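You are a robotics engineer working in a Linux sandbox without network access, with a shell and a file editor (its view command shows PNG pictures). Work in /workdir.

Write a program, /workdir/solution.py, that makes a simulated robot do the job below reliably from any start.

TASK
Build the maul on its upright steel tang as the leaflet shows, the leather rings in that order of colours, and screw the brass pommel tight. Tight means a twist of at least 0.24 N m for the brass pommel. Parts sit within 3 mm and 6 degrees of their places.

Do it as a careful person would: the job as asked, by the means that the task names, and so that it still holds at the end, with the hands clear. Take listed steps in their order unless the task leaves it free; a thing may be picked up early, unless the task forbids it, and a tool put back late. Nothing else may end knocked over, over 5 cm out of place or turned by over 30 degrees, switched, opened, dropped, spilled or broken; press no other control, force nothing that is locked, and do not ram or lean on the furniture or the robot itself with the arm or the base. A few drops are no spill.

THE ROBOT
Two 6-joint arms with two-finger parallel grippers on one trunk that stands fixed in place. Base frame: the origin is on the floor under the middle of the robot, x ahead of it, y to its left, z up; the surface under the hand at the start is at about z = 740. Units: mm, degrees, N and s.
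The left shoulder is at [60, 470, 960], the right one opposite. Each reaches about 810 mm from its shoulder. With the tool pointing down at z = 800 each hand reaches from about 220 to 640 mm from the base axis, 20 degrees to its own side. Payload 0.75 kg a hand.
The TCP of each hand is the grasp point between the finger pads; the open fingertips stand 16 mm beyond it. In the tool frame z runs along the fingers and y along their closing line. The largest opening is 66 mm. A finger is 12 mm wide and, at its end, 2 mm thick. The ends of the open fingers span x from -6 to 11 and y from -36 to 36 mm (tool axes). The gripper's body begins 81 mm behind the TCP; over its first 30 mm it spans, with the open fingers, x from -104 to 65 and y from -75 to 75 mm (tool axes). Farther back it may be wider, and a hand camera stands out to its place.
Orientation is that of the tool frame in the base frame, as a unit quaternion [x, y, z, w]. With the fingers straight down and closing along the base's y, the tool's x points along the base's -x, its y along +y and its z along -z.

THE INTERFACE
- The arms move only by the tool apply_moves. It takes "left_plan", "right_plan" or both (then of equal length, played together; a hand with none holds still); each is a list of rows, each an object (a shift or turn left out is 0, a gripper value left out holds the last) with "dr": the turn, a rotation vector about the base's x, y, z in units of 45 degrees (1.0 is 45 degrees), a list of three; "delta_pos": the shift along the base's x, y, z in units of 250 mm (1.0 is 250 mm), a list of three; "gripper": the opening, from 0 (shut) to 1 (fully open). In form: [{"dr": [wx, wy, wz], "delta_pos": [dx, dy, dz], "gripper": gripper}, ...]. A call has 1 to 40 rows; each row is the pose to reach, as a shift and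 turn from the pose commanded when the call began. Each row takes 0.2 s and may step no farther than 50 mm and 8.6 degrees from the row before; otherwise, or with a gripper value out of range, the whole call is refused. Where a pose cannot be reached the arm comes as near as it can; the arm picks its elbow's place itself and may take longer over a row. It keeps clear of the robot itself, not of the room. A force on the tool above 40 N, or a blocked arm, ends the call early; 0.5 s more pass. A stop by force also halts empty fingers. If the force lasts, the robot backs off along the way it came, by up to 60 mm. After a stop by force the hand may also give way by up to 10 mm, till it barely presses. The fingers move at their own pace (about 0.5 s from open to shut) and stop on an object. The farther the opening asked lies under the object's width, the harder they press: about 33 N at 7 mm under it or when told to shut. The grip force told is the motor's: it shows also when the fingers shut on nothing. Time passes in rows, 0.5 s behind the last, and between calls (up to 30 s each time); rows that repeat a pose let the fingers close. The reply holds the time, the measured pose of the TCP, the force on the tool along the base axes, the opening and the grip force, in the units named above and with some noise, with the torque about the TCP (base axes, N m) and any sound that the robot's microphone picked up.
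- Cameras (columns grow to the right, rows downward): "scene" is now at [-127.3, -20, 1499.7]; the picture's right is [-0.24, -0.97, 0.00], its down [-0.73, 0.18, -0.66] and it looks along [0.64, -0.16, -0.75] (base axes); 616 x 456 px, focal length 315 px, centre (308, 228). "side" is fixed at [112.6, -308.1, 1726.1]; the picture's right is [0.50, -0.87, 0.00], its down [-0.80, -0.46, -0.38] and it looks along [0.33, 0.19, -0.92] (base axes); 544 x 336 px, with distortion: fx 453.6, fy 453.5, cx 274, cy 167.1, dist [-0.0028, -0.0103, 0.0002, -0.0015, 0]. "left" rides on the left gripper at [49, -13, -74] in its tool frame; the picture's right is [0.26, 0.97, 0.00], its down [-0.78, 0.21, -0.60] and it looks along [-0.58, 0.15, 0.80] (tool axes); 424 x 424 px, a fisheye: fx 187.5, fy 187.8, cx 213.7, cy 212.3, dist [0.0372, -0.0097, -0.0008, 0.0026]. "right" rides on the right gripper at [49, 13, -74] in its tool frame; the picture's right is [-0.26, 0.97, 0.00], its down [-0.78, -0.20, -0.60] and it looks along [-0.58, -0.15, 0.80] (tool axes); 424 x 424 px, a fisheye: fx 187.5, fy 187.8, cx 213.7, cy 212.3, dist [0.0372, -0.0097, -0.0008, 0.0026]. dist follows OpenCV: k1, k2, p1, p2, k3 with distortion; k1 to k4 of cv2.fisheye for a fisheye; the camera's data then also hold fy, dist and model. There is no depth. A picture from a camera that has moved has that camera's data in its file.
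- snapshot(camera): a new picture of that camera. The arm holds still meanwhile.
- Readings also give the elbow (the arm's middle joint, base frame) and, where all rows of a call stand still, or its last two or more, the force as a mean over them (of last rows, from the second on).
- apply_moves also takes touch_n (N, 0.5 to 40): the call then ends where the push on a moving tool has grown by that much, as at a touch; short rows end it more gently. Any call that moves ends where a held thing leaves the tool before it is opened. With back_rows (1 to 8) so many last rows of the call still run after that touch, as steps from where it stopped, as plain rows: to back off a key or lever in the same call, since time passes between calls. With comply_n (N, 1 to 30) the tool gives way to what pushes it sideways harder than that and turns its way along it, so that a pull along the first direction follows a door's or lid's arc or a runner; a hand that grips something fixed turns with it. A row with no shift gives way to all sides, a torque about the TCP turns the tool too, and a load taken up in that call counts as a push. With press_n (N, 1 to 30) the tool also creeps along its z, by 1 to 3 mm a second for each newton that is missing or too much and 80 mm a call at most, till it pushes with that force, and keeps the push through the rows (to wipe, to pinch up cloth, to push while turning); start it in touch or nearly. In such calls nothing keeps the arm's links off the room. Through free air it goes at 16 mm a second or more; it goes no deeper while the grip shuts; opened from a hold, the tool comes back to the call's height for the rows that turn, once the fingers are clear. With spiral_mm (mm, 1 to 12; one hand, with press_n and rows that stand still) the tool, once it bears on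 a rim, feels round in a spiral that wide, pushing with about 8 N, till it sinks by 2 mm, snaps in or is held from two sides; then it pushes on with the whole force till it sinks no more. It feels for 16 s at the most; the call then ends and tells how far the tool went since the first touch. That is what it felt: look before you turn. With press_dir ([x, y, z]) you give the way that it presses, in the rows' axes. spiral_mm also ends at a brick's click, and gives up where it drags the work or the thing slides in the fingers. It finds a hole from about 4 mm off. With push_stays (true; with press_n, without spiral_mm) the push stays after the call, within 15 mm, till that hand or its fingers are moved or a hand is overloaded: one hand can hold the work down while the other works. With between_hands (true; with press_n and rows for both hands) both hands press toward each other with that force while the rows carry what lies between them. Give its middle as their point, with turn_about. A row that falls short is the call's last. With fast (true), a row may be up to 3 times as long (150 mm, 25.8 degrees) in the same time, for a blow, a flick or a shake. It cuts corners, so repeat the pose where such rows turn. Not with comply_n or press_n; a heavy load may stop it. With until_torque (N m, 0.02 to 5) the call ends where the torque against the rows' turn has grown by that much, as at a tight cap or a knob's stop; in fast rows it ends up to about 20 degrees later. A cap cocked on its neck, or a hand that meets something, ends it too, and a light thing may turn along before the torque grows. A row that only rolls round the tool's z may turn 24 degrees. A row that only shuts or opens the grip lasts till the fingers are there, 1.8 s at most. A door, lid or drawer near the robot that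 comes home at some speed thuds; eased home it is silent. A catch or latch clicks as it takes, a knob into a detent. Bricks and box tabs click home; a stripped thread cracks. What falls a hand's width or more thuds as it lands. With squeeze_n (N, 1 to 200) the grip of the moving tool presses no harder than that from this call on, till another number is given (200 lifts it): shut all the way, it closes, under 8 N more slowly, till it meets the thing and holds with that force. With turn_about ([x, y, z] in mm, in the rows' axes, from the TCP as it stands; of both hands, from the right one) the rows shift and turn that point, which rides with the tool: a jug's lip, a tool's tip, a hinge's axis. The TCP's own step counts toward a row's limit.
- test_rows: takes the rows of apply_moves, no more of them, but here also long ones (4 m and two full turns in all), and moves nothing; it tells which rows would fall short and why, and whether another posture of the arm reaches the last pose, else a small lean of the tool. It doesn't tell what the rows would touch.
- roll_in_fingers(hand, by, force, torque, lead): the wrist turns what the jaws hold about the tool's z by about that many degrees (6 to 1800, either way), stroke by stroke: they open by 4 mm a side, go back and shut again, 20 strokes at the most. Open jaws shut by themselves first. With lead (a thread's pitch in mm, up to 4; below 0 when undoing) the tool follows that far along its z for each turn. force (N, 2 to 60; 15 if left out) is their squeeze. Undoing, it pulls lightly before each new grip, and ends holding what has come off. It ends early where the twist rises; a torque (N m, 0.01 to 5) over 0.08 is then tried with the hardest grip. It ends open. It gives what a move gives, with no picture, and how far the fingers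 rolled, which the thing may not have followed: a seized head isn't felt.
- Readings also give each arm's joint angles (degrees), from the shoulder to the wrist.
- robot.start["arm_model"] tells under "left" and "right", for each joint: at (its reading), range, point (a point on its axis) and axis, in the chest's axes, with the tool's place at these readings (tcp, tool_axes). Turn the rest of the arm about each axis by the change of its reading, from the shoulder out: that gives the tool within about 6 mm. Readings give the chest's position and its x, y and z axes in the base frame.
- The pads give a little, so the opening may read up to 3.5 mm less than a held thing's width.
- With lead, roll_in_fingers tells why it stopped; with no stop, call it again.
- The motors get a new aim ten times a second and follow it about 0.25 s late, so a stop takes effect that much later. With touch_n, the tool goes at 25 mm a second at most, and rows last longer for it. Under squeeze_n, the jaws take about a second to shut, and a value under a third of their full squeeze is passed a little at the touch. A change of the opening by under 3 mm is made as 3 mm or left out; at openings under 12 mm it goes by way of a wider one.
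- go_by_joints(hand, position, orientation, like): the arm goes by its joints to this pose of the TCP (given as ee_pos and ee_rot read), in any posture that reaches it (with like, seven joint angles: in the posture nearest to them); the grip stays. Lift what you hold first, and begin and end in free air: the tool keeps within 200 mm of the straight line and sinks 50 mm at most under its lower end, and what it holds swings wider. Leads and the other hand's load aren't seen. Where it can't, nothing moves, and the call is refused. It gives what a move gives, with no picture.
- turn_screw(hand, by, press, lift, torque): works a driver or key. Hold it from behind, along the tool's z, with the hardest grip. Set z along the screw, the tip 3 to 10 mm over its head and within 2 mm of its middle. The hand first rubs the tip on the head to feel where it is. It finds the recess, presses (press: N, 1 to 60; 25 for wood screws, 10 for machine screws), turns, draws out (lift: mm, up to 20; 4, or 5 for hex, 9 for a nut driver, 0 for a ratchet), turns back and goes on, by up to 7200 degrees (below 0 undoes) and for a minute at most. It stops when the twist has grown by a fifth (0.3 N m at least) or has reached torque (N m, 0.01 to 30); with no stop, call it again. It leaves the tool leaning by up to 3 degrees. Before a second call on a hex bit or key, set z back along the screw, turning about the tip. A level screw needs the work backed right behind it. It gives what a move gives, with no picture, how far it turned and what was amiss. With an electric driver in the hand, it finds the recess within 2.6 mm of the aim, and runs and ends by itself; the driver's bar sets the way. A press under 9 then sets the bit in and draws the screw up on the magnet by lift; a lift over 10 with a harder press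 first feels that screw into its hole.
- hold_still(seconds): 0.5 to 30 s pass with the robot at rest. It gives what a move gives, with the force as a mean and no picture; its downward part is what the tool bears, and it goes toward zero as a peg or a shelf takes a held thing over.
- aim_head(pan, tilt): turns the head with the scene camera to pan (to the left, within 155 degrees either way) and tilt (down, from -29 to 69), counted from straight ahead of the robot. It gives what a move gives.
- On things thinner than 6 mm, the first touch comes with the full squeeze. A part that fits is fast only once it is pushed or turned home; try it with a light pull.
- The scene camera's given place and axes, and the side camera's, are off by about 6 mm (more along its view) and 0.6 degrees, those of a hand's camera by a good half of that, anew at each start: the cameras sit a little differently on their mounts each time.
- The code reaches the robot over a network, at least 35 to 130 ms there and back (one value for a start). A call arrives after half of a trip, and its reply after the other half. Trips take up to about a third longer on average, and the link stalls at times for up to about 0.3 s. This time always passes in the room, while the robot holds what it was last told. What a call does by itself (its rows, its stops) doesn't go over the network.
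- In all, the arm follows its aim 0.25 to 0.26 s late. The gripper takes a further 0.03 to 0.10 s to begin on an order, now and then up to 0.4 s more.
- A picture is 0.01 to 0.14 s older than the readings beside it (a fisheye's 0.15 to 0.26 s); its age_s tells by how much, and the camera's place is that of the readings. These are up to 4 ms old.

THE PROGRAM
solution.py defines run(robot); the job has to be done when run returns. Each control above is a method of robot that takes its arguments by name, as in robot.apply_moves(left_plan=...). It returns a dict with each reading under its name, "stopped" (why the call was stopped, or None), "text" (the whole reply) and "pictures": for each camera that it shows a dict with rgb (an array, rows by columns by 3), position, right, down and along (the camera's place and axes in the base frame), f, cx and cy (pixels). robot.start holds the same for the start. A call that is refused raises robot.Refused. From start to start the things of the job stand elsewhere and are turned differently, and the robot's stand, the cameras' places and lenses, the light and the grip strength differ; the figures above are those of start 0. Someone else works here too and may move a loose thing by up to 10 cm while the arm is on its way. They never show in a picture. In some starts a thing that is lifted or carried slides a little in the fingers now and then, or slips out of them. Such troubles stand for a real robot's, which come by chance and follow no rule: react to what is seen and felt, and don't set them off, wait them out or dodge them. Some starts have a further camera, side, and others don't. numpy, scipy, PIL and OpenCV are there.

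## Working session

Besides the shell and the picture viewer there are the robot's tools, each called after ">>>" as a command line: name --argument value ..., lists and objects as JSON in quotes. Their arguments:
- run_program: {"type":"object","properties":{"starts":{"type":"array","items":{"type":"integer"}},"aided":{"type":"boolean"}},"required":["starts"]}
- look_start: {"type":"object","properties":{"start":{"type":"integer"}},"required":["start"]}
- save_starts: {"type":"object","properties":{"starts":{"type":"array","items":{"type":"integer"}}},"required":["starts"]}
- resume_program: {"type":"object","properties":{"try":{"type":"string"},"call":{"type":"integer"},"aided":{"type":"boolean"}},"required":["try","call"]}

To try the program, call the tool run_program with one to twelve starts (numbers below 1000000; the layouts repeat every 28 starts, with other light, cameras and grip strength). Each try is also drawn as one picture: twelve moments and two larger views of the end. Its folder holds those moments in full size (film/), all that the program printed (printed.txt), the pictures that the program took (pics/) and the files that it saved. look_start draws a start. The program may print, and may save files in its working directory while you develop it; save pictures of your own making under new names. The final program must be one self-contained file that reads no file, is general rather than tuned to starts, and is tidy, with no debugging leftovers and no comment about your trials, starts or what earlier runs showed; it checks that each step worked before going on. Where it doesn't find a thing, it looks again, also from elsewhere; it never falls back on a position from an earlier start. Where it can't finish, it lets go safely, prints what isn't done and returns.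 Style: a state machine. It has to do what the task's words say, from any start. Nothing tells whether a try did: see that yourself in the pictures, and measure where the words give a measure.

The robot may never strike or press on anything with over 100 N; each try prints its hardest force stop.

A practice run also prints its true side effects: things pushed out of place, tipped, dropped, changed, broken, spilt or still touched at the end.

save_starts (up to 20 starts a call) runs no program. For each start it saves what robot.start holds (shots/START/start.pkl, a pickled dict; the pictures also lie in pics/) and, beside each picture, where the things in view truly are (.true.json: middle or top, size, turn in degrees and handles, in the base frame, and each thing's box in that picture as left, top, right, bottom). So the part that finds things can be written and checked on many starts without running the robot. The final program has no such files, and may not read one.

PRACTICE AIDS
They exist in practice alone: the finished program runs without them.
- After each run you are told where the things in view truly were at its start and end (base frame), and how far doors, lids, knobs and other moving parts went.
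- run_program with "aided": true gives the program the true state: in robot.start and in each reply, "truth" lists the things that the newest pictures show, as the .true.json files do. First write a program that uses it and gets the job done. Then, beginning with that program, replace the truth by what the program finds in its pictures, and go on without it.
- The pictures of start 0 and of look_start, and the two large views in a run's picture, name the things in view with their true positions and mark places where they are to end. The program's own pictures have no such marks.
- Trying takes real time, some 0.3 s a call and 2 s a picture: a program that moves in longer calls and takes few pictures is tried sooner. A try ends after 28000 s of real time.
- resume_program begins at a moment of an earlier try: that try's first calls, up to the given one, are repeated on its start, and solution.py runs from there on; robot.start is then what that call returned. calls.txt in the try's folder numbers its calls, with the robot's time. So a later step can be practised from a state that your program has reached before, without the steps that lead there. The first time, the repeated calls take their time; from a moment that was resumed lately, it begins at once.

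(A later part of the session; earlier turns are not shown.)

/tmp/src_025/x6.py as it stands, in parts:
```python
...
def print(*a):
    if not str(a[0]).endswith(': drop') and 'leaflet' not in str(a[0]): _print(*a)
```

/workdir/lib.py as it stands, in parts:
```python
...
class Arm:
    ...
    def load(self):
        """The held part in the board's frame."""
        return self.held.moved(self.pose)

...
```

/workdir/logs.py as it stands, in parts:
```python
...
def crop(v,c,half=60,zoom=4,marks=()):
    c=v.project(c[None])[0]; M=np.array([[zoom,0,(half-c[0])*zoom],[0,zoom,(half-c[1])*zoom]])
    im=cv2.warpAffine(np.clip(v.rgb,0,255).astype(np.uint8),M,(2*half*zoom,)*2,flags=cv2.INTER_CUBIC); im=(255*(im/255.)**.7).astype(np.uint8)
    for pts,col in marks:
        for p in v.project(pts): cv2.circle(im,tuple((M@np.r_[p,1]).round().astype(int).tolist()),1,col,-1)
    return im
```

>>> run_program --starts '[131,132,133,134,136,137,138,140,141,142,143,144]' --aided false

```text
start 131: the program ran to its end; ended at 842 s after 430 calls; force stops 0; side effects: none; picture: runs/026_start131/film.png
truly, at the start (base frame, mm): maul head middle [572.0, -138.0, 787.0], turned -85.0 degrees; brass collar middle [543.0, -528.0, 757.0], turned -156.0 degrees; leather grip ring middle [441.0, 92.0, 758.0], turned -90.0 degrees; leather grip ring middle [382.0, -448.0, 758.0], turned -110.0 degrees; leather grip ring middle [289.0, -51.0, 758.0], turned -163.0 degrees; leather grip ring middle [463.0, -544.0, 758.0], turned -18.0 degrees; leather grip ring middle [440.0, 152.0, 758.0], turned -96.0 degrees; leather grip ring middle [334.0, -195.0, 758.0], turned -141.0 degrees; leather grip ring middle [319.0, -323.0, 758.0], turned -40.0 degrees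; leather grip ring middle [393.0, -365.0, 758.0], turned -156.0 degrees; brass pommel middle [566.0, -414.0, 763.0], turned 92.0 degrees; spare grip ring middle [441.0, -48.0, 758.0], turned -90.0 degrees; maul tang middle [466.0, -178.0, 853.0], turned -90.0 degrees; maul board middle [431.0, -178.0, 750.0], turned -90.0 degrees; spare grip ring middle [441.0, -308.0, 758.0], turned -90.0 degrees
truly, at the end (base frame, mm): maul head middle [466.0, -178.0, 799.0], turned -112.0 degrees; brass collar middle [466.0, -178.0, 839.0], turned 114.0 degrees; leather grip ring middle [466.0, -179.0, 934.0], turned -119.0 degrees; leather grip ring middle [466.0, -178.0, 874.0], turned 129.0 degrees; leather grip ring middle [466.0, -178.0, 862.0], turned 101.0 degrees; leather grip ring middle [466.0, -178.0, 886.0], turned -104.0 degrees; leather grip ring middle [466.0, -178.0, 898.0], turned -155.0 degrees; leather grip ring middle [466.0, -178.0, 910.0], turned -59.0 degrees; leather grip ring middle [466.0, -179.0, 922.0], turned -161.0 degrees; leather grip ring middle [467.0, -178.0, 850.0], turned 64.0 degrees; brass pommel middle [466.0, -178.0, 951.0], turned 13.0 degrees; spare grip ring middle [441.0, -308.0, 758.0], turned -90.0 degrees
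The leaflet's rings: black, brown, brown, white, red, white, brown, black
Done: the maul is built and its pommel is tight at 0.50 N m.

start 132: the program ran to its end; ended at 1061 s after 567 calls; force stops 0; side effects: none; picture: runs/026_start132/film.png
truly, at the start (base frame, mm): maul head middle [633.0, 133.0, 787.0], turned 24.0 degrees; brass collar middle [666.0, -222.0, 757.0], turned -47.0 degrees; leather grip ring middle [541.0, 192.0, 758.0], turned -90.0 degrees; leather grip ring middle [407.0, -41.0, 758.0], turned -33.0 degrees; leather grip ring middle [542.0, 136.0, 758.0], turned -39.0 degrees; leather grip ring middle [369.0, -218.0, 754.0], turned -100.0 degrees; leather grip ring middle [567.0, 266.0, 758.0], turned -16.0 degrees; leather grip ring middle [370.0, 59.0, 755.0], turned -74.0 degrees; leather grip ring middle [389.0, -108.0, 758.0], turned 108.0 degrees; leather grip ring middle [452.0, -352.0, 758.0], turned 129.0 degrees; brass pommel middle [695.0, -351.0, 759.0], turned 93.0 degrees; spare grip ring middle [541.0, 52.0, 758.0], turned -90.0 degrees; maul tang middle [566.0, -78.0, 853.0], turned -90.0 degrees; maul board middle [531.0, -78.0, 750.0], turned -90.0 degrees; spare grip ring middle [541.0, -208.0, 758.0], turned -90.0 degrees
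truly, at the end (base frame, mm): maul head middle [567.0, -78.0, 799.0], turned 20.0 degrees; brass collar middle [566.0, -78.0, 839.0], turned -70.0 degrees; leather grip ring middle [567.0, -78.0, 934.0], turned 166.0 degrees; leather grip ring middle [566.0, -77.0, 862.0], turned -82.0 degrees; leather grip ring middle [566.0, -78.0, 922.0], turned -149.0 degrees; leather grip ring middle [567.0, -78.0, 886.0], turned 106.0 degrees; leather grip ring middle [566.0, -78.0, 898.0], turned 8.0 degrees; leather grip ring middle [567.0, -78.0, 910.0], turned 165.0 degrees; leather grip ring middle [567.0, -78.0, 874.0], turned 177.0 degrees; leather grip ring middle [567.0, -78.0, 850.0], turned -81.0 degrees; brass pommel middle [566.0, -78.0, 951.0], turned 59.0 degrees
The leaflet's rings: black, brown, brown, white, red, white, brown, black
Done: the maul is built and its pommel is tight at 0.45 N m.

start 133: the program ran to its end; ended at 1029 s after 533 calls; force stops 0; side effects: none; picture: runs/026_start133/film.png
truly, at the start (base frame, mm): maul head middle [609.0, 120.0, 787.0], turned -145.0 degrees; brass collar middle [696.0, -386.0, 753.0], turned -136.0 degrees; leather grip ring middle [541.0, 192.0, 758.0], turned -90.0 degrees; leather grip ring middle [420.0, -16.0, 758.0], turned 131.0 degrees; leather grip ring middle [422.0, 191.0, 758.0], turned 140.0 degrees; leather grip ring middle [448.0, -204.0, 758.0], turned 25.0 degrees; leather grip ring middle [466.0, 106.0, 758.0], turned -69.0 degrees; leather grip ring middle [378.0, -115.0, 758.0], turned -36.0 degrees; leather grip ring middle [476.0, -342.0, 758.0], turned 167.0 degrees; leather grip ring middle [554.0, -401.0, 758.0], turned -131.0 degrees; brass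 pommel middle [663.0, -226.0, 763.0], turned 172.0 degrees; spare grip ring middle [541.0, 52.0, 758.0], turned -90.0 degrees; maul tang middle [566.0, -78.0, 853.0], turned -90.0 degrees; maul board middle [531.0, -78.0, 750.0], turned -90.0 degrees; spare grip ring middle [541.0, -208.0, 758.0], turned -90.0 degrees
truly, at the end (base frame, mm): maul head middle [566.0, -78.0, 799.0], turned -115.0 degrees; brass collar middle [566.0, -78.0, 839.0], turned -83.0 degrees; leather grip ring middle [566.0, -78.0, 934.0], turned -65.0 degrees; leather grip ring middle [566.0, -78.0, 862.0], turned 145.0 degrees; leather grip ring middle [566.0, -78.0, 922.0], turned 52.0 degrees; leather grip ring middle [566.0, -78.0, 910.0], turned 119.0 degrees; leather grip ring middle [566.0, -78.0, 898.0], turned -103.0 degrees; leather grip ring middle [566.0, -78.0, 886.0], turned 42.0 degrees; leather grip ring middle [566.0, -78.0, 874.0], turned -73.0 degrees; leather grip ring middle [566.0, -79.0, 850.0], turned -23.0 degrees; brass pommel middle [566.0, -78.0, 951.0], turned 135.0 degrees
The leaflet's rings: black, brown, brown, white, red, white, brown, black
Done: the maul is built and its pommel is tight at 0.57 N m.

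start 134: the program ran to its end; ended at 958 s after 479 calls; force stops 0; side effects: none; picture: runs/026_start134/film.png
truly, at the start (base frame, mm): maul head middle [567.0, -3.0, 787.0], turned -71.0 degrees; brass collar middle [597.0, -475.0, 757.0], turned -98.0 degrees; leather grip ring middle [491.0, 142.0, 758.0], turned -90.0 degrees; leather grip ring middle [310.0, -274.0, 755.0], turned 93.0 degrees; leather grip ring middle [490.0, 218.0, 758.0], turned -176.0 degrees; leather grip ring middle [438.0, -207.0, 758.0], turned 43.0 degrees; leather grip ring middle [446.0, 56.0, 758.0], turned -145.0 degrees; leather grip ring middle [320.0, -28.0, 754.0], turned 150.0 degrees; leather grip ring middle [377.0, -144.0, 758.0], turned -134.0 degrees; leather grip ring middle [536.0, -385.0, 758.0], turned -21.0 degrees; brass pommel middle [599.0, -261.0, 763.0], turned -161.0 degrees; maul tang middle [516.0, -128.0, 853.0], turned -90.0 degrees; maul board middle [481.0, -128.0, 750.0], turned -90.0 degrees; spare grip ring middle [491.0, -258.0, 758.0], turned -90.0 degrees; spare grip ring middle [491.0, 2.0, 758.0], turned -90.0 degrees
truly, at the end (base frame, mm): maul head middle [516.0, -127.0, 799.0], turned -79.0 degrees; brass collar middle [516.0, -128.0, 839.0], turned -159.0 degrees; leather grip ring middle [516.0, -128.0, 934.0], turned -138.0 degrees; leather grip ring middle [516.0, -128.0, 922.0], turned -169.0 degrees; leather grip ring middle [516.0, -128.0, 874.0], turned -112.0 degrees; leather grip ring middle [517.0, -128.0, 886.0], turned -57.0 degrees; leather grip ring middle [517.0, -128.0, 898.0], turned -172.0 degrees; leather grip ring middle [516.0, -128.0, 910.0], turned -18.0 degrees; leather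 grip ring middle [516.0, -128.0, 862.0], turned 117.0 degrees; leather grip ring middle [517.0, -128.0, 850.0], turned -99.0 degrees; brass pommel middle [516.0, -128.0, 951.0], turned 130.0 degrees
The leaflet's rings: black, brown, brown, white, red, white, brown, black
Done: the maul is built and its pommel is tight at 0.36 N m.

start 136: the program ran to its end; ended at 914 s after 453 calls; force stops 0; side effects: none; picture: runs/026_start136/film.png
truly, at the start (base frame, mm): maul head middle [555.0, -98.0, 787.0], turned 21.0 degrees; brass collar middle [503.0, -265.0, 757.0], turned 26.0 degrees; leather grip ring middle [441.0, 192.0, 758.0], turned -90.0 degrees; leather grip ring middle [310.0, -126.0, 758.0], turned 8.0 degrees; leather grip ring middle [278.0, -200.0, 758.0], turned -139.0 degrees; leather grip ring middle [397.0, -421.0, 758.0], turned 89.0 degrees; leather grip ring middle [331.0, -73.0, 758.0], turned 82.0 degrees; leather grip ring middle [379.0, -162.0, 758.0], turned -24.0 degrees; leather grip ring middle [270.0, -63.0, 755.0], turned 80.0 degrees; leather grip ring middle [281.0, -327.0, 758.0], turned -92.0 degrees; brass pommel middle [569.0, -333.0, 763.0], turned 132.0 degrees; spare grip ring middle [441.0, -208.0, 758.0], turned -90.0 degrees; maul tang middle [466.0, -78.0, 853.0], turned -90.0 degrees; spare grip ring middle [441.0, 52.0, 758.0], turned -90.0 degrees; maul board middle [431.0, -78.0, 750.0], turned -90.0 degrees
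truly, at the end (base frame, mm): maul head middle [466.0, -77.0, 799.0], turned -39.0 degrees; brass collar middle [466.0, -77.0, 839.0], turned -9.0 degrees; leather grip ring middle [467.0, -78.0, 934.0], turned -15.0 degrees; leather grip ring middle [466.0, -77.0, 862.0], turned -134.0 degrees; leather grip ring middle [466.0, -77.0, 874.0], turned 87.0 degrees; leather grip ring middle [466.0, -78.0, 910.0], turned 2.0 degrees; leather grip ring middle [466.0, -78.0, 898.0], turned 13.0 degrees; leather grip ring middle [466.0, -78.0, 886.0], turned -127.0 degrees; leather grip ring middle [466.0, -77.0, 922.0], turned -79.0 degrees; leather grip ring middle [466.0, -77.0, 850.0], turned 174.0 degrees; brass pommel middle [466.0, -78.0, 951.0], turned 73.0 degrees
The leaflet's rings: black, brown, brown, white, red, white, brown, black
Done: the maul is built and its pommel is tight at 0.53 N m.

start 137: the program ran to its end; ended at 990 s after 478 calls; force stops 0; side effects: none; picture: runs/026_start137/film.png
truly, at the start (base frame, mm): maul head middle [609.0, 112.0, 787.0], turned 83.0 degrees; brass collar middle [639.0, -357.0, 756.0], turned -88.0 degrees; leather grip ring middle [491.0, 242.0, 758.0], turned -90.0 degrees; leather grip ring middle [333.0, -238.0, 758.0], turned -157.0 degrees; leather grip ring middle [354.0, -168.0, 758.0], turned 31.0 degrees; leather grip ring middle [452.0, -317.0, 758.0], turned 119.0 degrees; leather grip ring middle [402.0, 132.0, 758.0], turned 74.0 degrees; leather grip ring middle [343.0, -26.0, 758.0], turned 119.0 degrees; leather grip ring middle [437.0, -378.0, 758.0], turned 162.0 degrees; leather grip ring middle [528.0, -207.0, 758.0], turned -112.0 degrees; brass pommel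 middle [604.0, -133.0, 763.0], turned -164.0 degrees; spare grip ring middle [491.0, -158.0, 758.0], turned -90.0 degrees; spare grip ring middle [491.0, 102.0, 758.0], turned -90.0 degrees; maul tang middle [516.0, -28.0, 853.0], turned -90.0 degrees; maul board middle [481.0, -28.0, 750.0], turned -90.0 degrees
truly, at the end (base frame, mm): maul head middle [516.0, -29.0, 799.0], turned 116.0 degrees; brass collar middle [516.0, -28.0, 839.0], turned -71.0 degrees; leather grip ring middle [516.0, -28.0, 934.0], turned -28.0 degrees; leather grip ring middle [516.0, -28.0, 922.0], turned 70.0 degrees; leather grip ring middle [516.0, -27.0, 862.0], turned -77.0 degrees; leather grip ring middle [516.0, -28.0, 910.0], turned 7.0 degrees; leather grip ring middle [516.0, -28.0, 898.0], turned 146.0 degrees; leather grip ring middle [516.0, -28.0, 886.0], turned 64.0 degrees; leather grip ring middle [516.0, -28.0, 874.0], turned 58.0 degrees; leather grip ring middle [516.0, -28.0, 850.0], turned -131.0 degrees; brass pommel middle [516.0, -28.0, 951.0], turned 158.0 degrees
The leaflet's rings: black, brown, brown, white, red, white, brown, black
Done: the maul is built and its pommel is tight at 0.45 N m.

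start 138: the program ran to its end; ended at 1011 s after 525 calls; force stops 0; side effects: none; picture: runs/026_start138/film.png
truly, at the start (base frame, mm): maul head middle [614.0, 124.0, 787.0], turned -103.0 degrees; brass collar middle [623.0, -461.0, 757.0], turned 110.0 degrees; leather grip ring middle [491.0, 142.0, 758.0], turned -90.0 degrees; leather grip ring middle [346.0, -343.0, 758.0], turned -161.0 degrees; leather grip ring middle [391.0, -191.0, 758.0], turned -177.0 degrees; leather grip ring middle [320.0, -283.0, 755.0], turned -109.0 degrees; leather grip ring middle [449.0, 220.0, 758.0], turned 161.0 degrees; leather grip ring middle [372.0, 9.0, 758.0], turned -31.0 degrees; leather grip ring middle [320.0, -101.0, 754.0], turned -151.0 degrees; leather grip ring middle [527.0, -490.0, 758.0], turned 60.0 degrees; brass pommel middle [609.0, -215.0, 763.0], turned -99.0 degrees; maul tang middle [516.0, -128.0, 853.0], turned -90.0 degrees; spare grip ring middle [491.0, -258.0, 758.0], turned -90.0 degrees; maul board middle [481.0, -128.0, 750.0], turned -90.0 degrees; spare grip ring middle [491.0, 2.0, 758.0], turned -90.0 degrees; maul leaflet middle [769.0, -149.0, 873.0], turned -94.0 degrees
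truly, at the end (base frame, mm): maul head middle [516.0, -128.0, 799.0], turned -86.0 degrees; brass collar middle [516.0, -128.0, 839.0], turned 134.0 degrees; leather grip ring middle [516.0, -128.0, 934.0], turned 150.0 degrees; leather grip ring middle [516.0, -128.0, 874.0], turned 109.0 degrees; leather grip ring middle [516.0, -128.0, 862.0], turned -93.0 degrees; leather grip ring middle [516.0, -128.0, 910.0], turned 78.0 degrees; leather grip ring middle [516.0, -128.0, 898.0], turned -150.0 degrees; leather grip ring middle [516.0, -128.0, 886.0], turned -22.0 degrees; leather grip ring middle [516.0, -128.0, 922.0], turned 33.0 degrees; leather grip ring middle [516.0, -128.0, 850.0], turned -152.0 degrees; brass pommel middle [516.0, -128.0, 951.0], turned -157.0 degrees
The leaflet's rings: black, brown, brown, white, red, white, brown, black
pick: the right arm was stopped: stopped in row 6 (right hand): the held thing left the tool; the commanded pose is now the measured one
Done: the maul is built and its pommel is tight at 0.34 N m.

start 140: the program ran to its end; ended at 845 s after 442 calls; force stops 0; side effects: none; picture: runs/026_start140/film.png
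truly, at the start (base frame, mm): maul head middle [513.0, 39.0, 787.0], turned -141.0 degrees; brass collar middle [554.0, -360.0, 757.0], turned 39.0 degrees; leather grip ring middle [441.0, 92.0, 758.0], turned -90.0 degrees; leather grip ring middle [385.0, -476.0, 758.0], turned -62.0 degrees; leather grip ring middle [351.0, -135.0, 758.0], turned 56.0 degrees; leather grip ring middle [337.0, -417.0, 758.0], turned -85.0 degrees; leather grip ring middle [492.0, -76.0, 758.0], turned -158.0 degrees; leather grip ring middle [283.0, -169.0, 758.0], turned -8.0 degrees; leather grip ring middle [352.0, 8.0, 758.0], turned 79.0 degrees; leather grip ring middle [294.0, -347.0, 758.0], turned 32.0 degrees; brass pommel middle [504.0, -282.0, 763.0], turned -66.0 degrees; spare grip ring middle [441.0, -48.0, 758.0], turned -90.0 degrees; maul tang middle [466.0, -178.0, 853.0], turned -90.0 degrees; maul board middle [431.0, -178.0, 750.0], turned -90.0 degrees; spare grip ring middle [441.0, -308.0, 758.0], turned -90.0 degrees
truly, at the end (base frame, mm): maul head middle [466.0, -177.0, 799.0], turned -164.0 degrees; brass collar middle [467.0, -178.0, 839.0], turned -62.0 degrees; leather grip ring middle [466.0, -178.0, 934.0], turned -120.0 degrees; leather grip ring middle [466.0, -178.0, 922.0], turned -158.0 degrees; leather grip ring middle [466.0, -178.0, 874.0], turned 117.0 degrees; leather grip ring middle [466.0, -178.0, 910.0], turned 179.0 degrees; leather grip ring middle [466.0, -177.0, 898.0], turned -142.0 degrees; leather grip ring middle [466.0, -177.0, 886.0], turned -177.0 degrees; leather grip ring middle [466.0, -178.0, 862.0], turned -21.0 degrees; leather grip ring middle [467.0, -178.0, 850.0], turned -82.0 degrees; brass pommel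 middle [466.0, -178.0, 951.0], turned 178.0 degrees; spare grip ring middle [441.0, -308.0, 758.0], turned -90.0 degrees
The leaflet's rings: black, brown, brown, white, red, white, brown, black
Done: the maul is built and its pommel is tight at 0.34 N m.

start 141: the program ran to its end; ended at 879 s after 454 calls; force stops 0; side effects: none; picture: runs/026_start141/film.png
truly, at the start (base frame, mm): maul head middle [612.0, -78.0, 787.0], turned -153.0 degrees; brass collar middle [556.0, -417.0, 757.0], turned 149.0 degrees; leather grip ring middle [491.0, 42.0, 758.0], turned -90.0 degrees; leather grip ring middle [432.0, -544.0, 758.0], turned 32.0 degrees; leather grip ring middle [372.0, -134.0, 758.0], turned 157.0 degrees; leather grip ring middle [343.0, -475.0, 758.0], turned 102.0 degrees; leather grip ring middle [344.0, -245.0, 758.0], turned -73.0 degrees; leather grip ring middle [367.0, -30.0, 758.0], turned 165.0 degrees; leather grip ring middle [400.0, -195.0, 758.0], turned 158.0 degrees; leather grip ring middle [357.0, -300.0, 758.0], turned -51.0 degrees; brass pommel middle [603.0, -302.0, 763.0], turned 174.0 degrees; spare grip ring middle [491.0, -98.0, 758.0], turned -90.0 degrees; maul tang middle [516.0, -228.0, 853.0], turned -90.0 degrees; maul board middle [481.0, -228.0, 750.0], turned -90.0 degrees; spare grip ring middle [491.0, -358.0, 758.0], turned -90.0 degrees
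truly, at the end (base frame, mm): maul head middle [517.0, -228.0, 799.0], turned -171.0 degrees; brass collar middle [517.0, -228.0, 839.0], turned 47.0 degrees; leather grip ring middle [516.0, -228.0, 934.0], turned -117.0 degrees; leather grip ring middle [516.0, -228.0, 922.0], turned -174.0 degrees; leather grip ring middle [516.0, -227.0, 862.0], turned -155.0 degrees; leather grip ring middle [516.0, -227.0, 910.0], turned -154.0 degrees; leather grip ring middle [516.0, -228.0, 898.0], turned 12.0 degrees; leather grip ring middle [516.0, -227.0, 886.0], turned 72.0 degrees; leather grip ring middle [516.0, -227.0, 874.0], turned -135.0 degrees; leather grip ring middle [516.0, -227.0, 850.0], turned 26.0 degrees; brass pommel middle [516.0, -228.0, 951.0], turned 94.0 degrees; spare grip ring middle [491.0, -358.0, 758.0], turned -90.0 degrees
The leaflet's rings: black, brown, brown, white, red, white, brown, black
Done: the maul is built and its pommel is tight at 0.51 N m.

start 142: the program ran to its end; ended at 1028 s after 521 calls; force stops 0; side effects: none; picture: runs/026_start142/film.png
truly, at the start (base frame, mm): maul head middle [678.0, 181.0, 787.0], turned -68.0 degrees; brass collar middle [663.0, -135.0, 757.0], turned 95.0 degrees; leather grip ring middle [541.0, 192.0, 758.0], turned -90.0 degrees; leather grip ring middle [413.0, -363.0, 758.0], turned 157.0 degrees; leather grip ring middle [450.0, 208.0, 758.0], turned -34.0 degrees; leather grip ring middle [526.0, -302.0, 758.0], turned 75.0 degrees; leather grip ring middle [414.0, -42.0, 758.0], turned -25.0 degrees; leather grip ring middle [395.0, 83.0, 758.0], turned 72.0 degrees; leather grip ring middle [384.0, -255.0, 758.0], turned 61.0 degrees;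 leather grip ring middle [539.0, -156.0, 758.0], turned 107.0 degrees; brass pommel middle [665.0, -245.0, 763.0], turned -1.0 degrees; spare grip ring middle [541.0, 52.0, 758.0], turned -90.0 degrees
truly, at the end (base frame, mm): maul head middle [566.0, -78.0, 799.0], turned -85.0 degrees; brass collar middle [566.0, -77.0, 839.0], turned 60.0 degrees; leather grip ring middle [566.0, -78.0, 934.0], turned -97.0 degrees; leather grip ring middle [566.0, -78.0, 874.0], turned -63.0 degrees; leather grip ring middle [566.0, -78.0, 922.0], turned -119.0 degrees; leather grip ring middle [566.0, -78.0, 910.0], turned 167.0 degrees; leather grip ring middle [566.0, -78.0, 898.0], turned -9.0 degrees; leather grip ring middle [566.0, -78.0, 886.0], turned 58.0 degrees; leather grip ring middle [566.0, -78.0, 862.0], turned -179.0 degrees; leather grip ring middle [566.0, -78.0, 850.0], turned 76.0 degrees; brass pommel middle [566.0, -78.0, 951.0], turned -41.0 degrees
The leaflet's rings: black, brown, brown, white, red, white, brown, black
Done: the maul is built and its pommel is tight at 0.42 N m.

start 143: the program ran to its end; ended at 1022 s after 515 calls; force stops 0; side effects: none; picture: runs/026_start143/film.png
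truly, at the start (base frame, mm): maul head middle [636.0, 138.0, 787.0], turned -7.0 degrees; brass collar middle [652.0, -425.0, 757.0], turned -139.0 degrees; leather grip ring middle [541.0, 192.0, 758.0], turned -90.0 degrees; leather grip ring middle [508.0, -287.0, 758.0], turned 8.0 degrees; leather grip ring middle [387.0, 134.0, 758.0], turned -107.0 degrees; leather grip ring middle [435.0, -365.0, 758.0], turned -61.0 degrees; leather grip ring middle [442.0, 180.0, 758.0], turned 94.0 degrees; leather grip ring middle [430.0, 40.0, 758.0], turned 162.0 degrees; leather grip ring middle [370.0, -159.0, 755.0], turned -32.0 degrees; leather grip ring middle [402.0, -94.0, 758.0], turned -66.0 degrees; brass pommel middle [642.0, -247.0, 763.0], turned -64.0 degrees; maul tang middle [566.0, -78.0, 853.0], turned -90.0 degrees; maul board middle [531.0, -78.0, 750.0], turned -90.0 degrees; spare grip ring middle [541.0, -208.0, 758.0], turned -90.0 degrees; spare grip ring middle [541.0, 52.0, 758.0], turned -90.0 degrees
truly, at the end (base frame, mm): maul head middle [566.0, -78.0, 799.0], turned -107.0 degrees; brass collar middle [566.0, -78.0, 839.0], turned -139.0 degrees; leather grip ring middle [567.0, -78.0, 934.0], turned 177.0 degrees; leather grip ring middle [567.0, -78.0, 874.0], turned -54.0 degrees; leather grip ring middle [567.0, -78.0, 922.0], turned -138.0 degrees; leather grip ring middle [567.0, -78.0, 910.0], turned -171.0 degrees; leather grip ring middle [566.0, -78.0, 898.0], turned 21.0 degrees; leather grip ring middle [567.0, -78.0, 886.0], turned 129.0 degrees; leather grip ring middle [567.0, -78.0, 862.0], turned -168.0 degrees; leather grip ring middle [566.0, -78.0, 850.0], turned -152.0 degrees; brass pommel middle [566.0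, -78.0, 951.0], turned -111.0 degrees
The leaflet's rings: black, brown, brown, white, red, white, brown, black
Done: the maul is built and its pommel is tight at 0.45 N m.

start 144: the program ran to its end; ended at 849 s after 449 calls; force stops 0; side effects: none; picture: runs/026_start144/film.png
truly, at the start (base frame, mm): maul head middle [557.0, -127.0, 787.0], turned 79.0 degrees; brass collar middle [603.0, -557.0, 757.0], turned -145.0 degrees; leather grip ring middle [491.0, 42.0, 758.0], turned -90.0 degrees; leather grip ring middle [327.0, -460.0, 758.0], turned -152.0 degrees; leather grip ring middle [434.0, -127.0, 758.0], turned -70.0 degrees; leather grip ring middle [374.0, -371.0, 758.0], turned 61.0 degrees; leather grip ring middle [329.0, 14.0, 758.0], turned -1.0 degrees; leather grip ring middle [424.0, 104.0, 758.0], turned -65.0 degrees; leather grip ring middle [330.0, -204.0, 758.0], turned -112.0 degrees; leather grip ring middle [340.0, -282.0, 758.0], turned 48.0 degrees; brass pommel middle [550.0, -324.0, 763.0], turned -26.0 degrees; maul tang middle [516.0, -228.0, 853.0], turned -90.0 degrees; spare grip ring middle [491.0, -358.0, 758.0], turned -90.0 degrees; spare grip ring middle [491.0, -98.0, 758.0], turned -90.0 degrees; maul board middle [481.0, -228.0, 750.0], turned -90.0 degrees
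truly, at the end (base frame, mm): maul head middle [517.0, -228.0, 799.0], turned 141.0 degrees; brass collar middle [516.0, -228.0, 839.0], turned -74.0 degrees; leather grip ring middle [516.0, -228.0, 934.0], turned -121.0 degrees; leather grip ring middle [516.0, -228.0, 922.0], turned 131.0 degrees; leather grip ring middle [516.0, -228.0, 862.0], turned -40.0 degrees; leather grip ring middle [516.0, -228.0, 886.0], turned -64.0 degrees; leather grip ring middle [516.0, -228.0, 898.0], turned -86.0 degrees; leather grip ring middle [516.0, -228.0, 910.0], turned -118.0 degrees; leather grip ring middle [516.0, -228.0, 874.0], turned 77.0 degrees; leather grip ring middle [516.0, -228.0, 850.0], turned -108.0 degrees; brass pommel middle [516.0, -228.0, 951.0], turned -88.0 degrees; spare grip ring middle [491.0, -358.0, 758.0], turned -90.0 degrees
The leaflet's rings: black, brown, brown, white, red, white, brown, black
Done: the maul is built and its pommel is tight at 0.32 N m.
```

```bash
cd /workdir; ls runs/026_start131 runs/026_start131/film; python3 -c "
from PIL import Image
import glob
for f in sorted(glob.glob('runs/026_start131/film/*'))+['runs/026_start131/film.png']:
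    try: print(f, Image.open(f).size)
    except Exception as e: print(f, 'n/a')
"; cat runs/026_start*/printed.txt | sort | uniq -c
```

```text
runs/026_start131:
calls.txt
film
film.png
pics
printed.txt
solution.py

runs/026_start131/film:
00_0s.png
01_30s.png
02_59s.png
03_100s.png
04_154s.png
05_195s.png
06_280s.png
07_348s.png
08_482s.png
09_671s.png
10_747s.png
11_842s.png
runs/026_start131/film/00_0s.png (640, 400)
runs/026_start131/film/01_30s.png (640, 400)
runs/026_start131/film/02_59s.png (640, 400)
runs/026_start131/film/03_100s.png (640, 400)
runs/026_start131/film/04_154s.png (640, 400)
runs/026_start131/film/05_195s.png (640, 400)
runs/026_start131/film/06_280s.png (640, 400)
runs/026_start131/film/07_348s.png (640, 400)
runs/026_start131/film/08_482s.png (640, 400)
runs/026_start131/film/09_671s.png (640, 400)
runs/026_start131/film/10_747s.png (640, 400)
runs/026_start131/film/11_842s.png (640, 400)
runs/026_start131/film.png (1280, 1000)
      1 Done: the maul is built and its pommel is tight at 0.32 N m.
      2 Done: the maul is built and its pommel is tight at 0.34 N m.
      1 Done: the maul is built and its pommel is tight at 0.36 N m.
      1 Done: the maul is built and its pommel is tight at 0.42 N m.
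      3 Done: the maul is built and its pommel is tight at 0.45 N m.
      1 Done: the maul is built and its pommel is tight at 0.50 N m.
      1 Done: the maul is built and its pommel is tight at 0.51 N m.
      1 Done: the maul is built and its pommel is tight at 0.53 N m.
      1 Done: the maul is built and its pommel is tight at 0.57 N m.
     12 The leaflet's rings: black, brown, brown, white, red, white, brown, black
      1 pick: the right arm was stopped: stopped in row 6 (right hand): the held thing left the tool; the commanded pose is now the measured one
```

View /workdir/runs/026_start138/film.png

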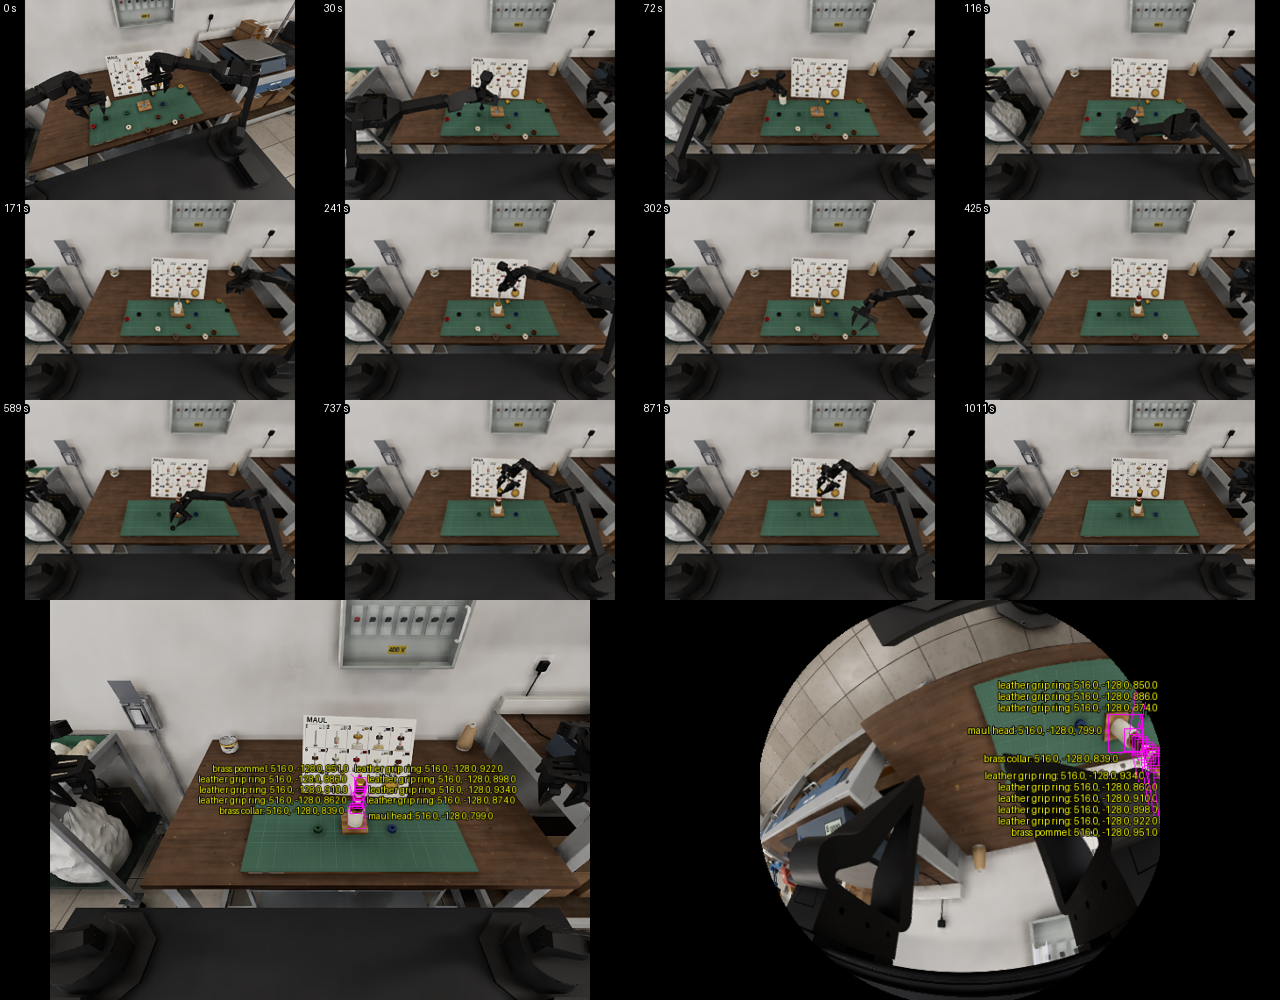

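```bash
cd /workdir; python3 - <<'E'
import glob, json, numpy as np
from PIL import Image, ImageDraw
tang={131:(466,-178),132:(566,-78),133:(566,-78),134:(516,-128),136:(466,-78),137:(516,-28),138:(516,-128),140:(466,-178),141:(516,-228),142:(566,-78),143:(566,-78),144:(516,-228)}
tiles=[]
for s,(x,y) in tang.items():
    f=sorted(glob.glob(f'runs/026_start{s}/pics/*_scene.png'), key=lambda p:int(p.split('/')[-1].split('_')[0]))[-1]
    c=json.load(open(f[:-4]+'.json'))
    P=np.array([x,y,880.])-np.array(c['position'])
    u=c['cx']+c['f']*P@np.array(c['right'])/(P@np.array(c['along'])); v=c['cy']+c['f']*P@np.array(c['down'])/(P@np.array(c['along']))
    im=Image.open(f).convert('RGB').crop((int(u-20),int(v-40),int(u+20),int(v+40))).resize((240,480),Image.LANCZOS)
    ImageDraw.Draw(im).text((4,4),f'{s} {f.split("/")[-1]}',fill=(255,0,255))
    tiles.append(im)
M=Image.new('RGB',(240*6,960))
for i,t in enumerate(tiles): M.paste(t,((i%6)*240,(i//6)*480))
M.save('v/end026.png')
E
grep -n "left the tool" -B3 -A6 runs/026_start138/calls.txt | cut -c1-220 | head -30
```

```text
(no output)
```

View /workdir/v/end026.png

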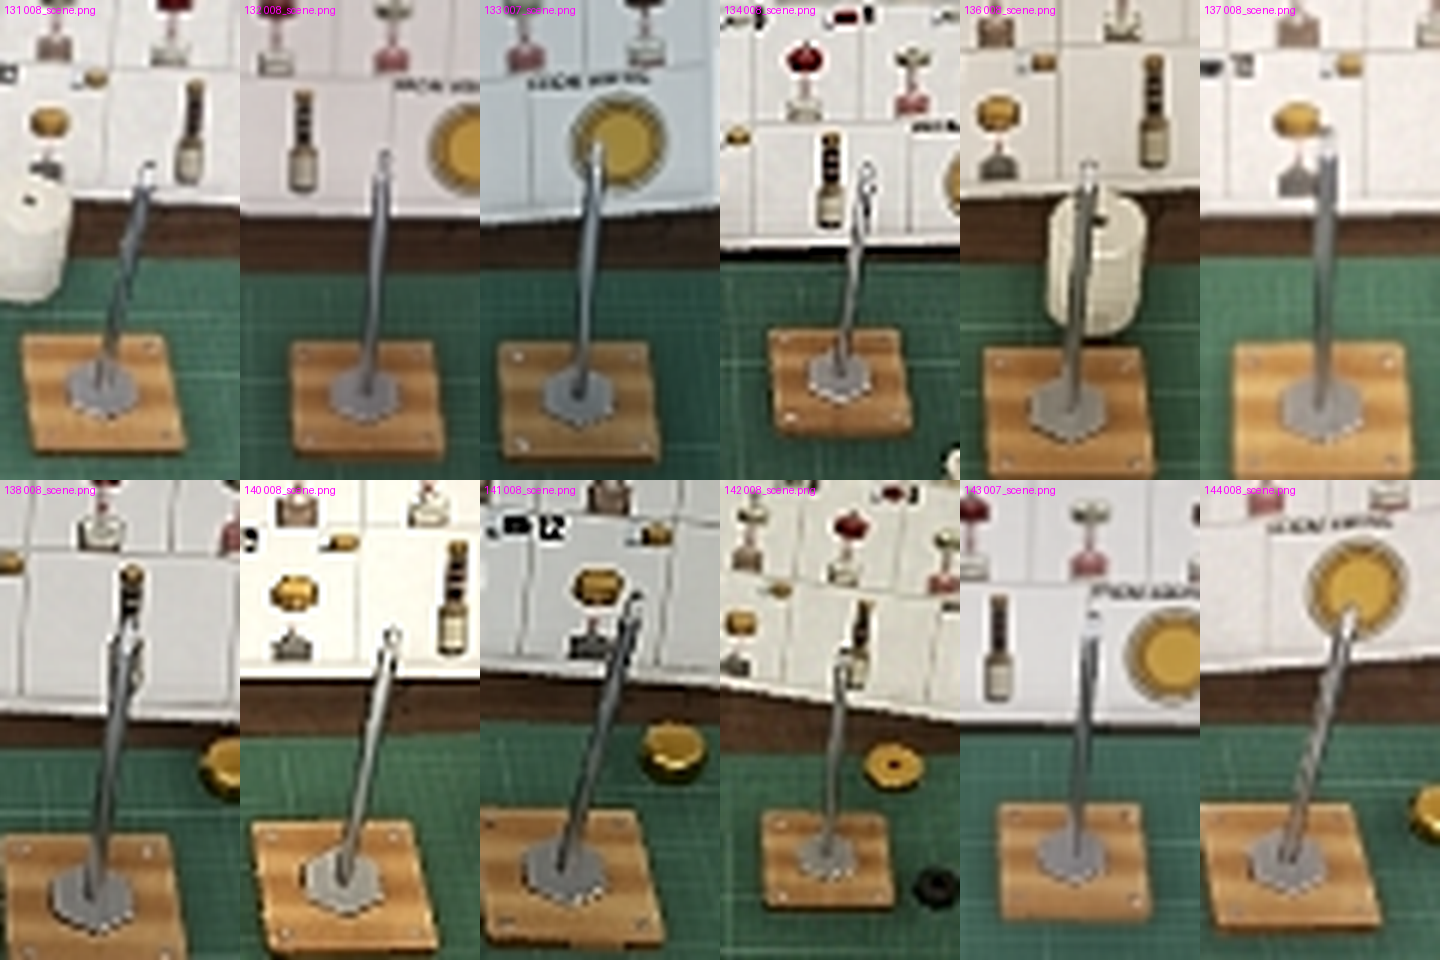

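```bash
cd /workdir; ls runs/026_start138/pics | grep png | tr '\n' ' ' | cut -c1-900; echo; ls runs/026_start138/pics | grep png | tail -5; tail -5 runs/026_start138/calls.txt | cut -c1-200; python3 - <<'E'
import glob, numpy as np
from PIL import Image, ImageDraw
tiles=[]
for s in (131,132,133,134,136,137,138,140,141,142,143,144):
    f=sorted(glob.glob(f'runs/026_start{s}/film/11_*.png'))[-1]
    im=Image.open(f).convert('RGB').crop((270,160,390,260)).resize((360,300),Image.LANCZOS)
    ImageDraw.Draw(im).text((4,4),f'{s} {f.split("/")[-1]}',fill=(255,0,255))
    tiles.append(im)
M=Image.new('RGB',(360*4,900))
for i,t in enumerate(tiles): M.paste(t,((i%4)*360,(i//4)*300))
M.save('v/end026.png')
E
```

```text
000_left.png 000_right.png 000_scene.png 000_side.png 008_scene.png 011_left.png 013_left.png 015_left.png 018_left.png 020_left.png 023_left.png 025_left.png 029_right.png 032_right.png 034_right.png 037_right.png 039_right.png 042_right.png 048_left.png 050_left.png 057_left.png 060_left.png 066_left.png 072_right.png 074_right.png 083_right.png 085_right.png 099_right.png 104_right.png 106_right.png 117_right.png 120_right.png 122_right.png 131_right.png 133_right.png 144_right.png 149_right.png 151_right.png 162_right.png 164_right.png 176_right.png 180_right.png 182_right.png 190_right.png 192_right.png 202_right.png 206_right.png 208_right.png 215_right.png 218_right.png 229_right.png 233_right.png 235_right.png 242_right.png 244_right.png 254_right.png 259_left.png 261_left.png 263_left.png 273_left.png 275_left.png 288_left.png 294_right.png 299_right.png 301_right.png 310_right.

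422_right.png
425_right.png
428_right.png
431_right.png
578_right.png
521 1002.0 s apply_moves
522 1003.8 s apply_moves
523 1004.9 s apply_moves
524 1005.0 s snapshot
525 1010.8 s apply_moves
```

View /workdir/v/end026.png

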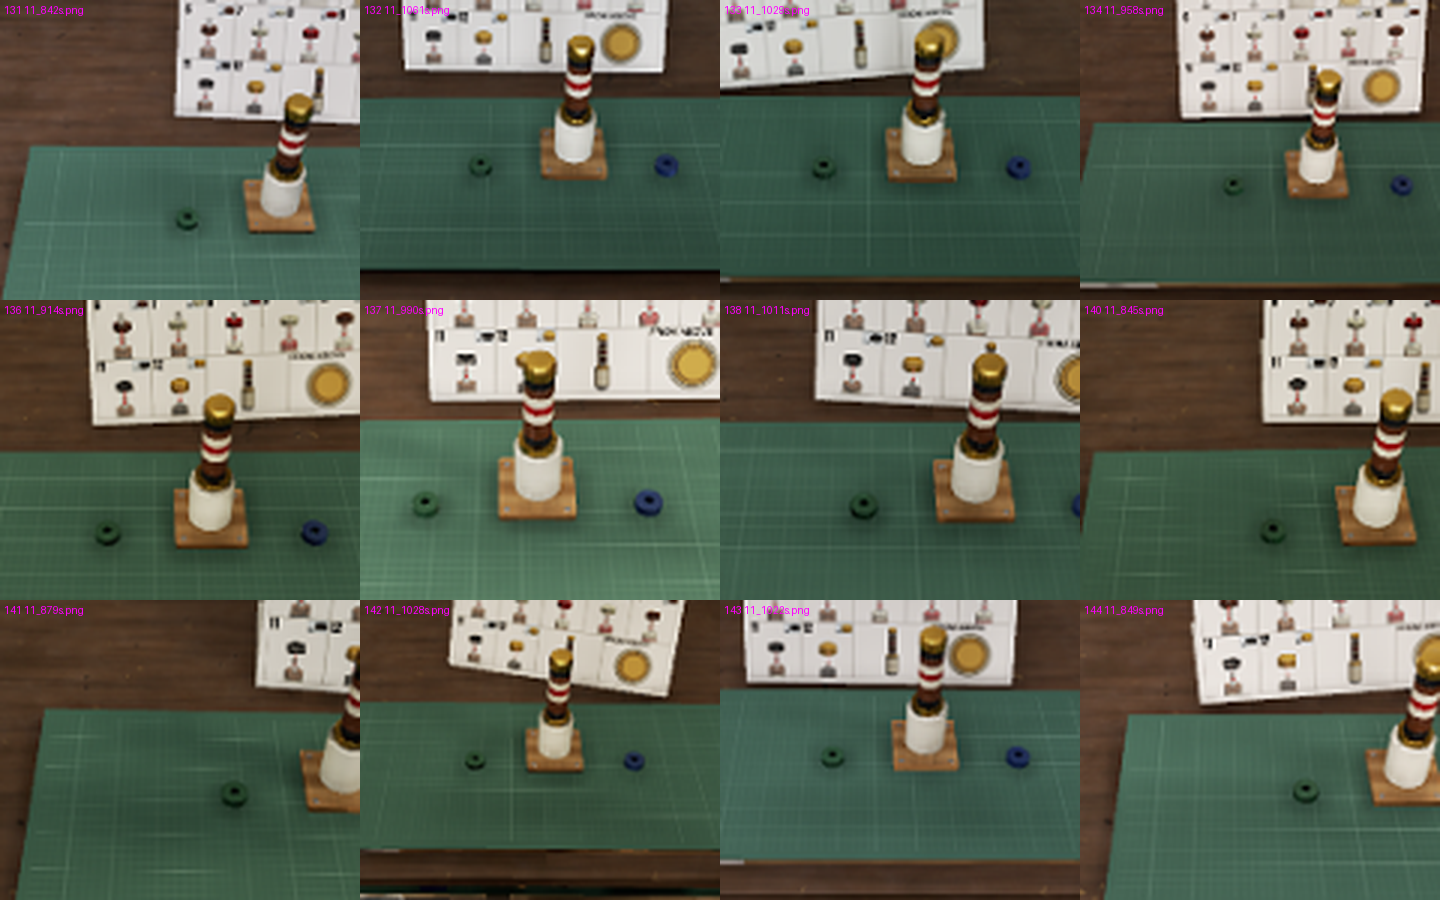

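```bash
cd /workdir; python3 - <<'E'
import glob, numpy as np
from PIL import Image, ImageDraw
M=Image.new('RGB',(1280,424+424))
for i,s in enumerate((141,144)):
    f=sorted(glob.glob(f'runs/026_start{s}/film/11_*.png'))[-1]
    im=Image.open(f).convert('RGB').crop((330,160,450,280)).resize((424,424),Image.LANCZOS)
    ImageDraw.Draw(im).text((4,4),f'{s} end',fill=(255,0,255)); M.paste(im,(i*424,0))
for i,s in enumerate((141,144,138,131)):
    f=sorted(glob.glob(f'runs/026_start{s}/pics/*.png'), key=lambda p:int(p.split('/')[-1].split('_')[0]))[-1]
    im=Image.open(f).convert('RGB'); ImageDraw.Draw(im).text((4,4),f'{s} {f.split("/")[-1]}',fill=(255,0,255))
    M.paste(im,[(848,0),(0,424),(424,424),(848,424)][i])
M.save('v/end026b.png')
E
cmp solution.py runs/026_start144/solution.py && echo "solution.py is the tested file"; grep -nE "^(import|from) " solution.py; grep -nE "#" solution.py | wc -l; grep -niE "trial|earlier run|start [0-9]+|debug|todo" solution.py | head
```

```text
solution.py is the tested file
7:from contextlib import suppress
8:from copy import copy
9:from dataclasses import dataclass, replace
10:from itertools import chain
12:import cv2
13:import numpy as np
14:from scipy.linalg import block_diag
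15:from scipy.spatial.transform import Rotation
24
```

View /workdir/v/end026b.png

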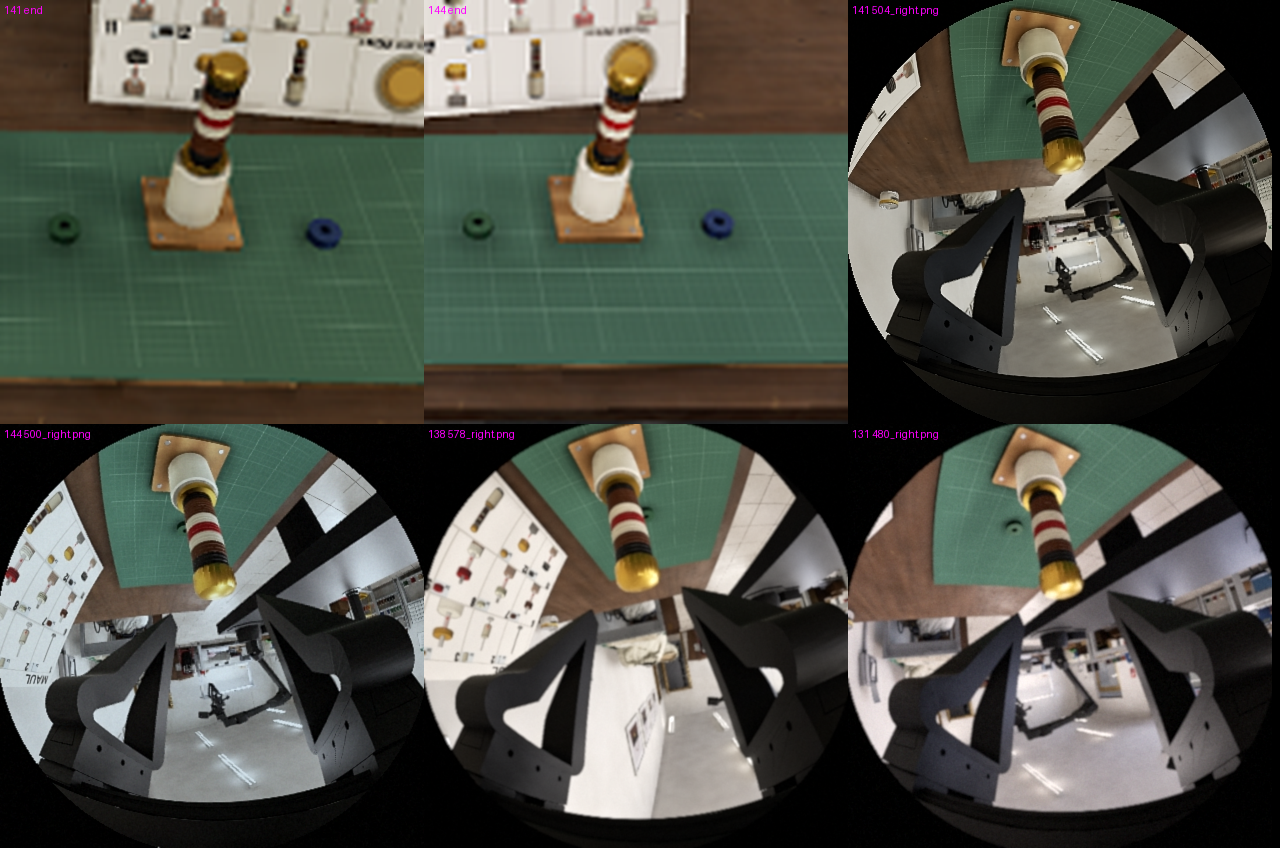

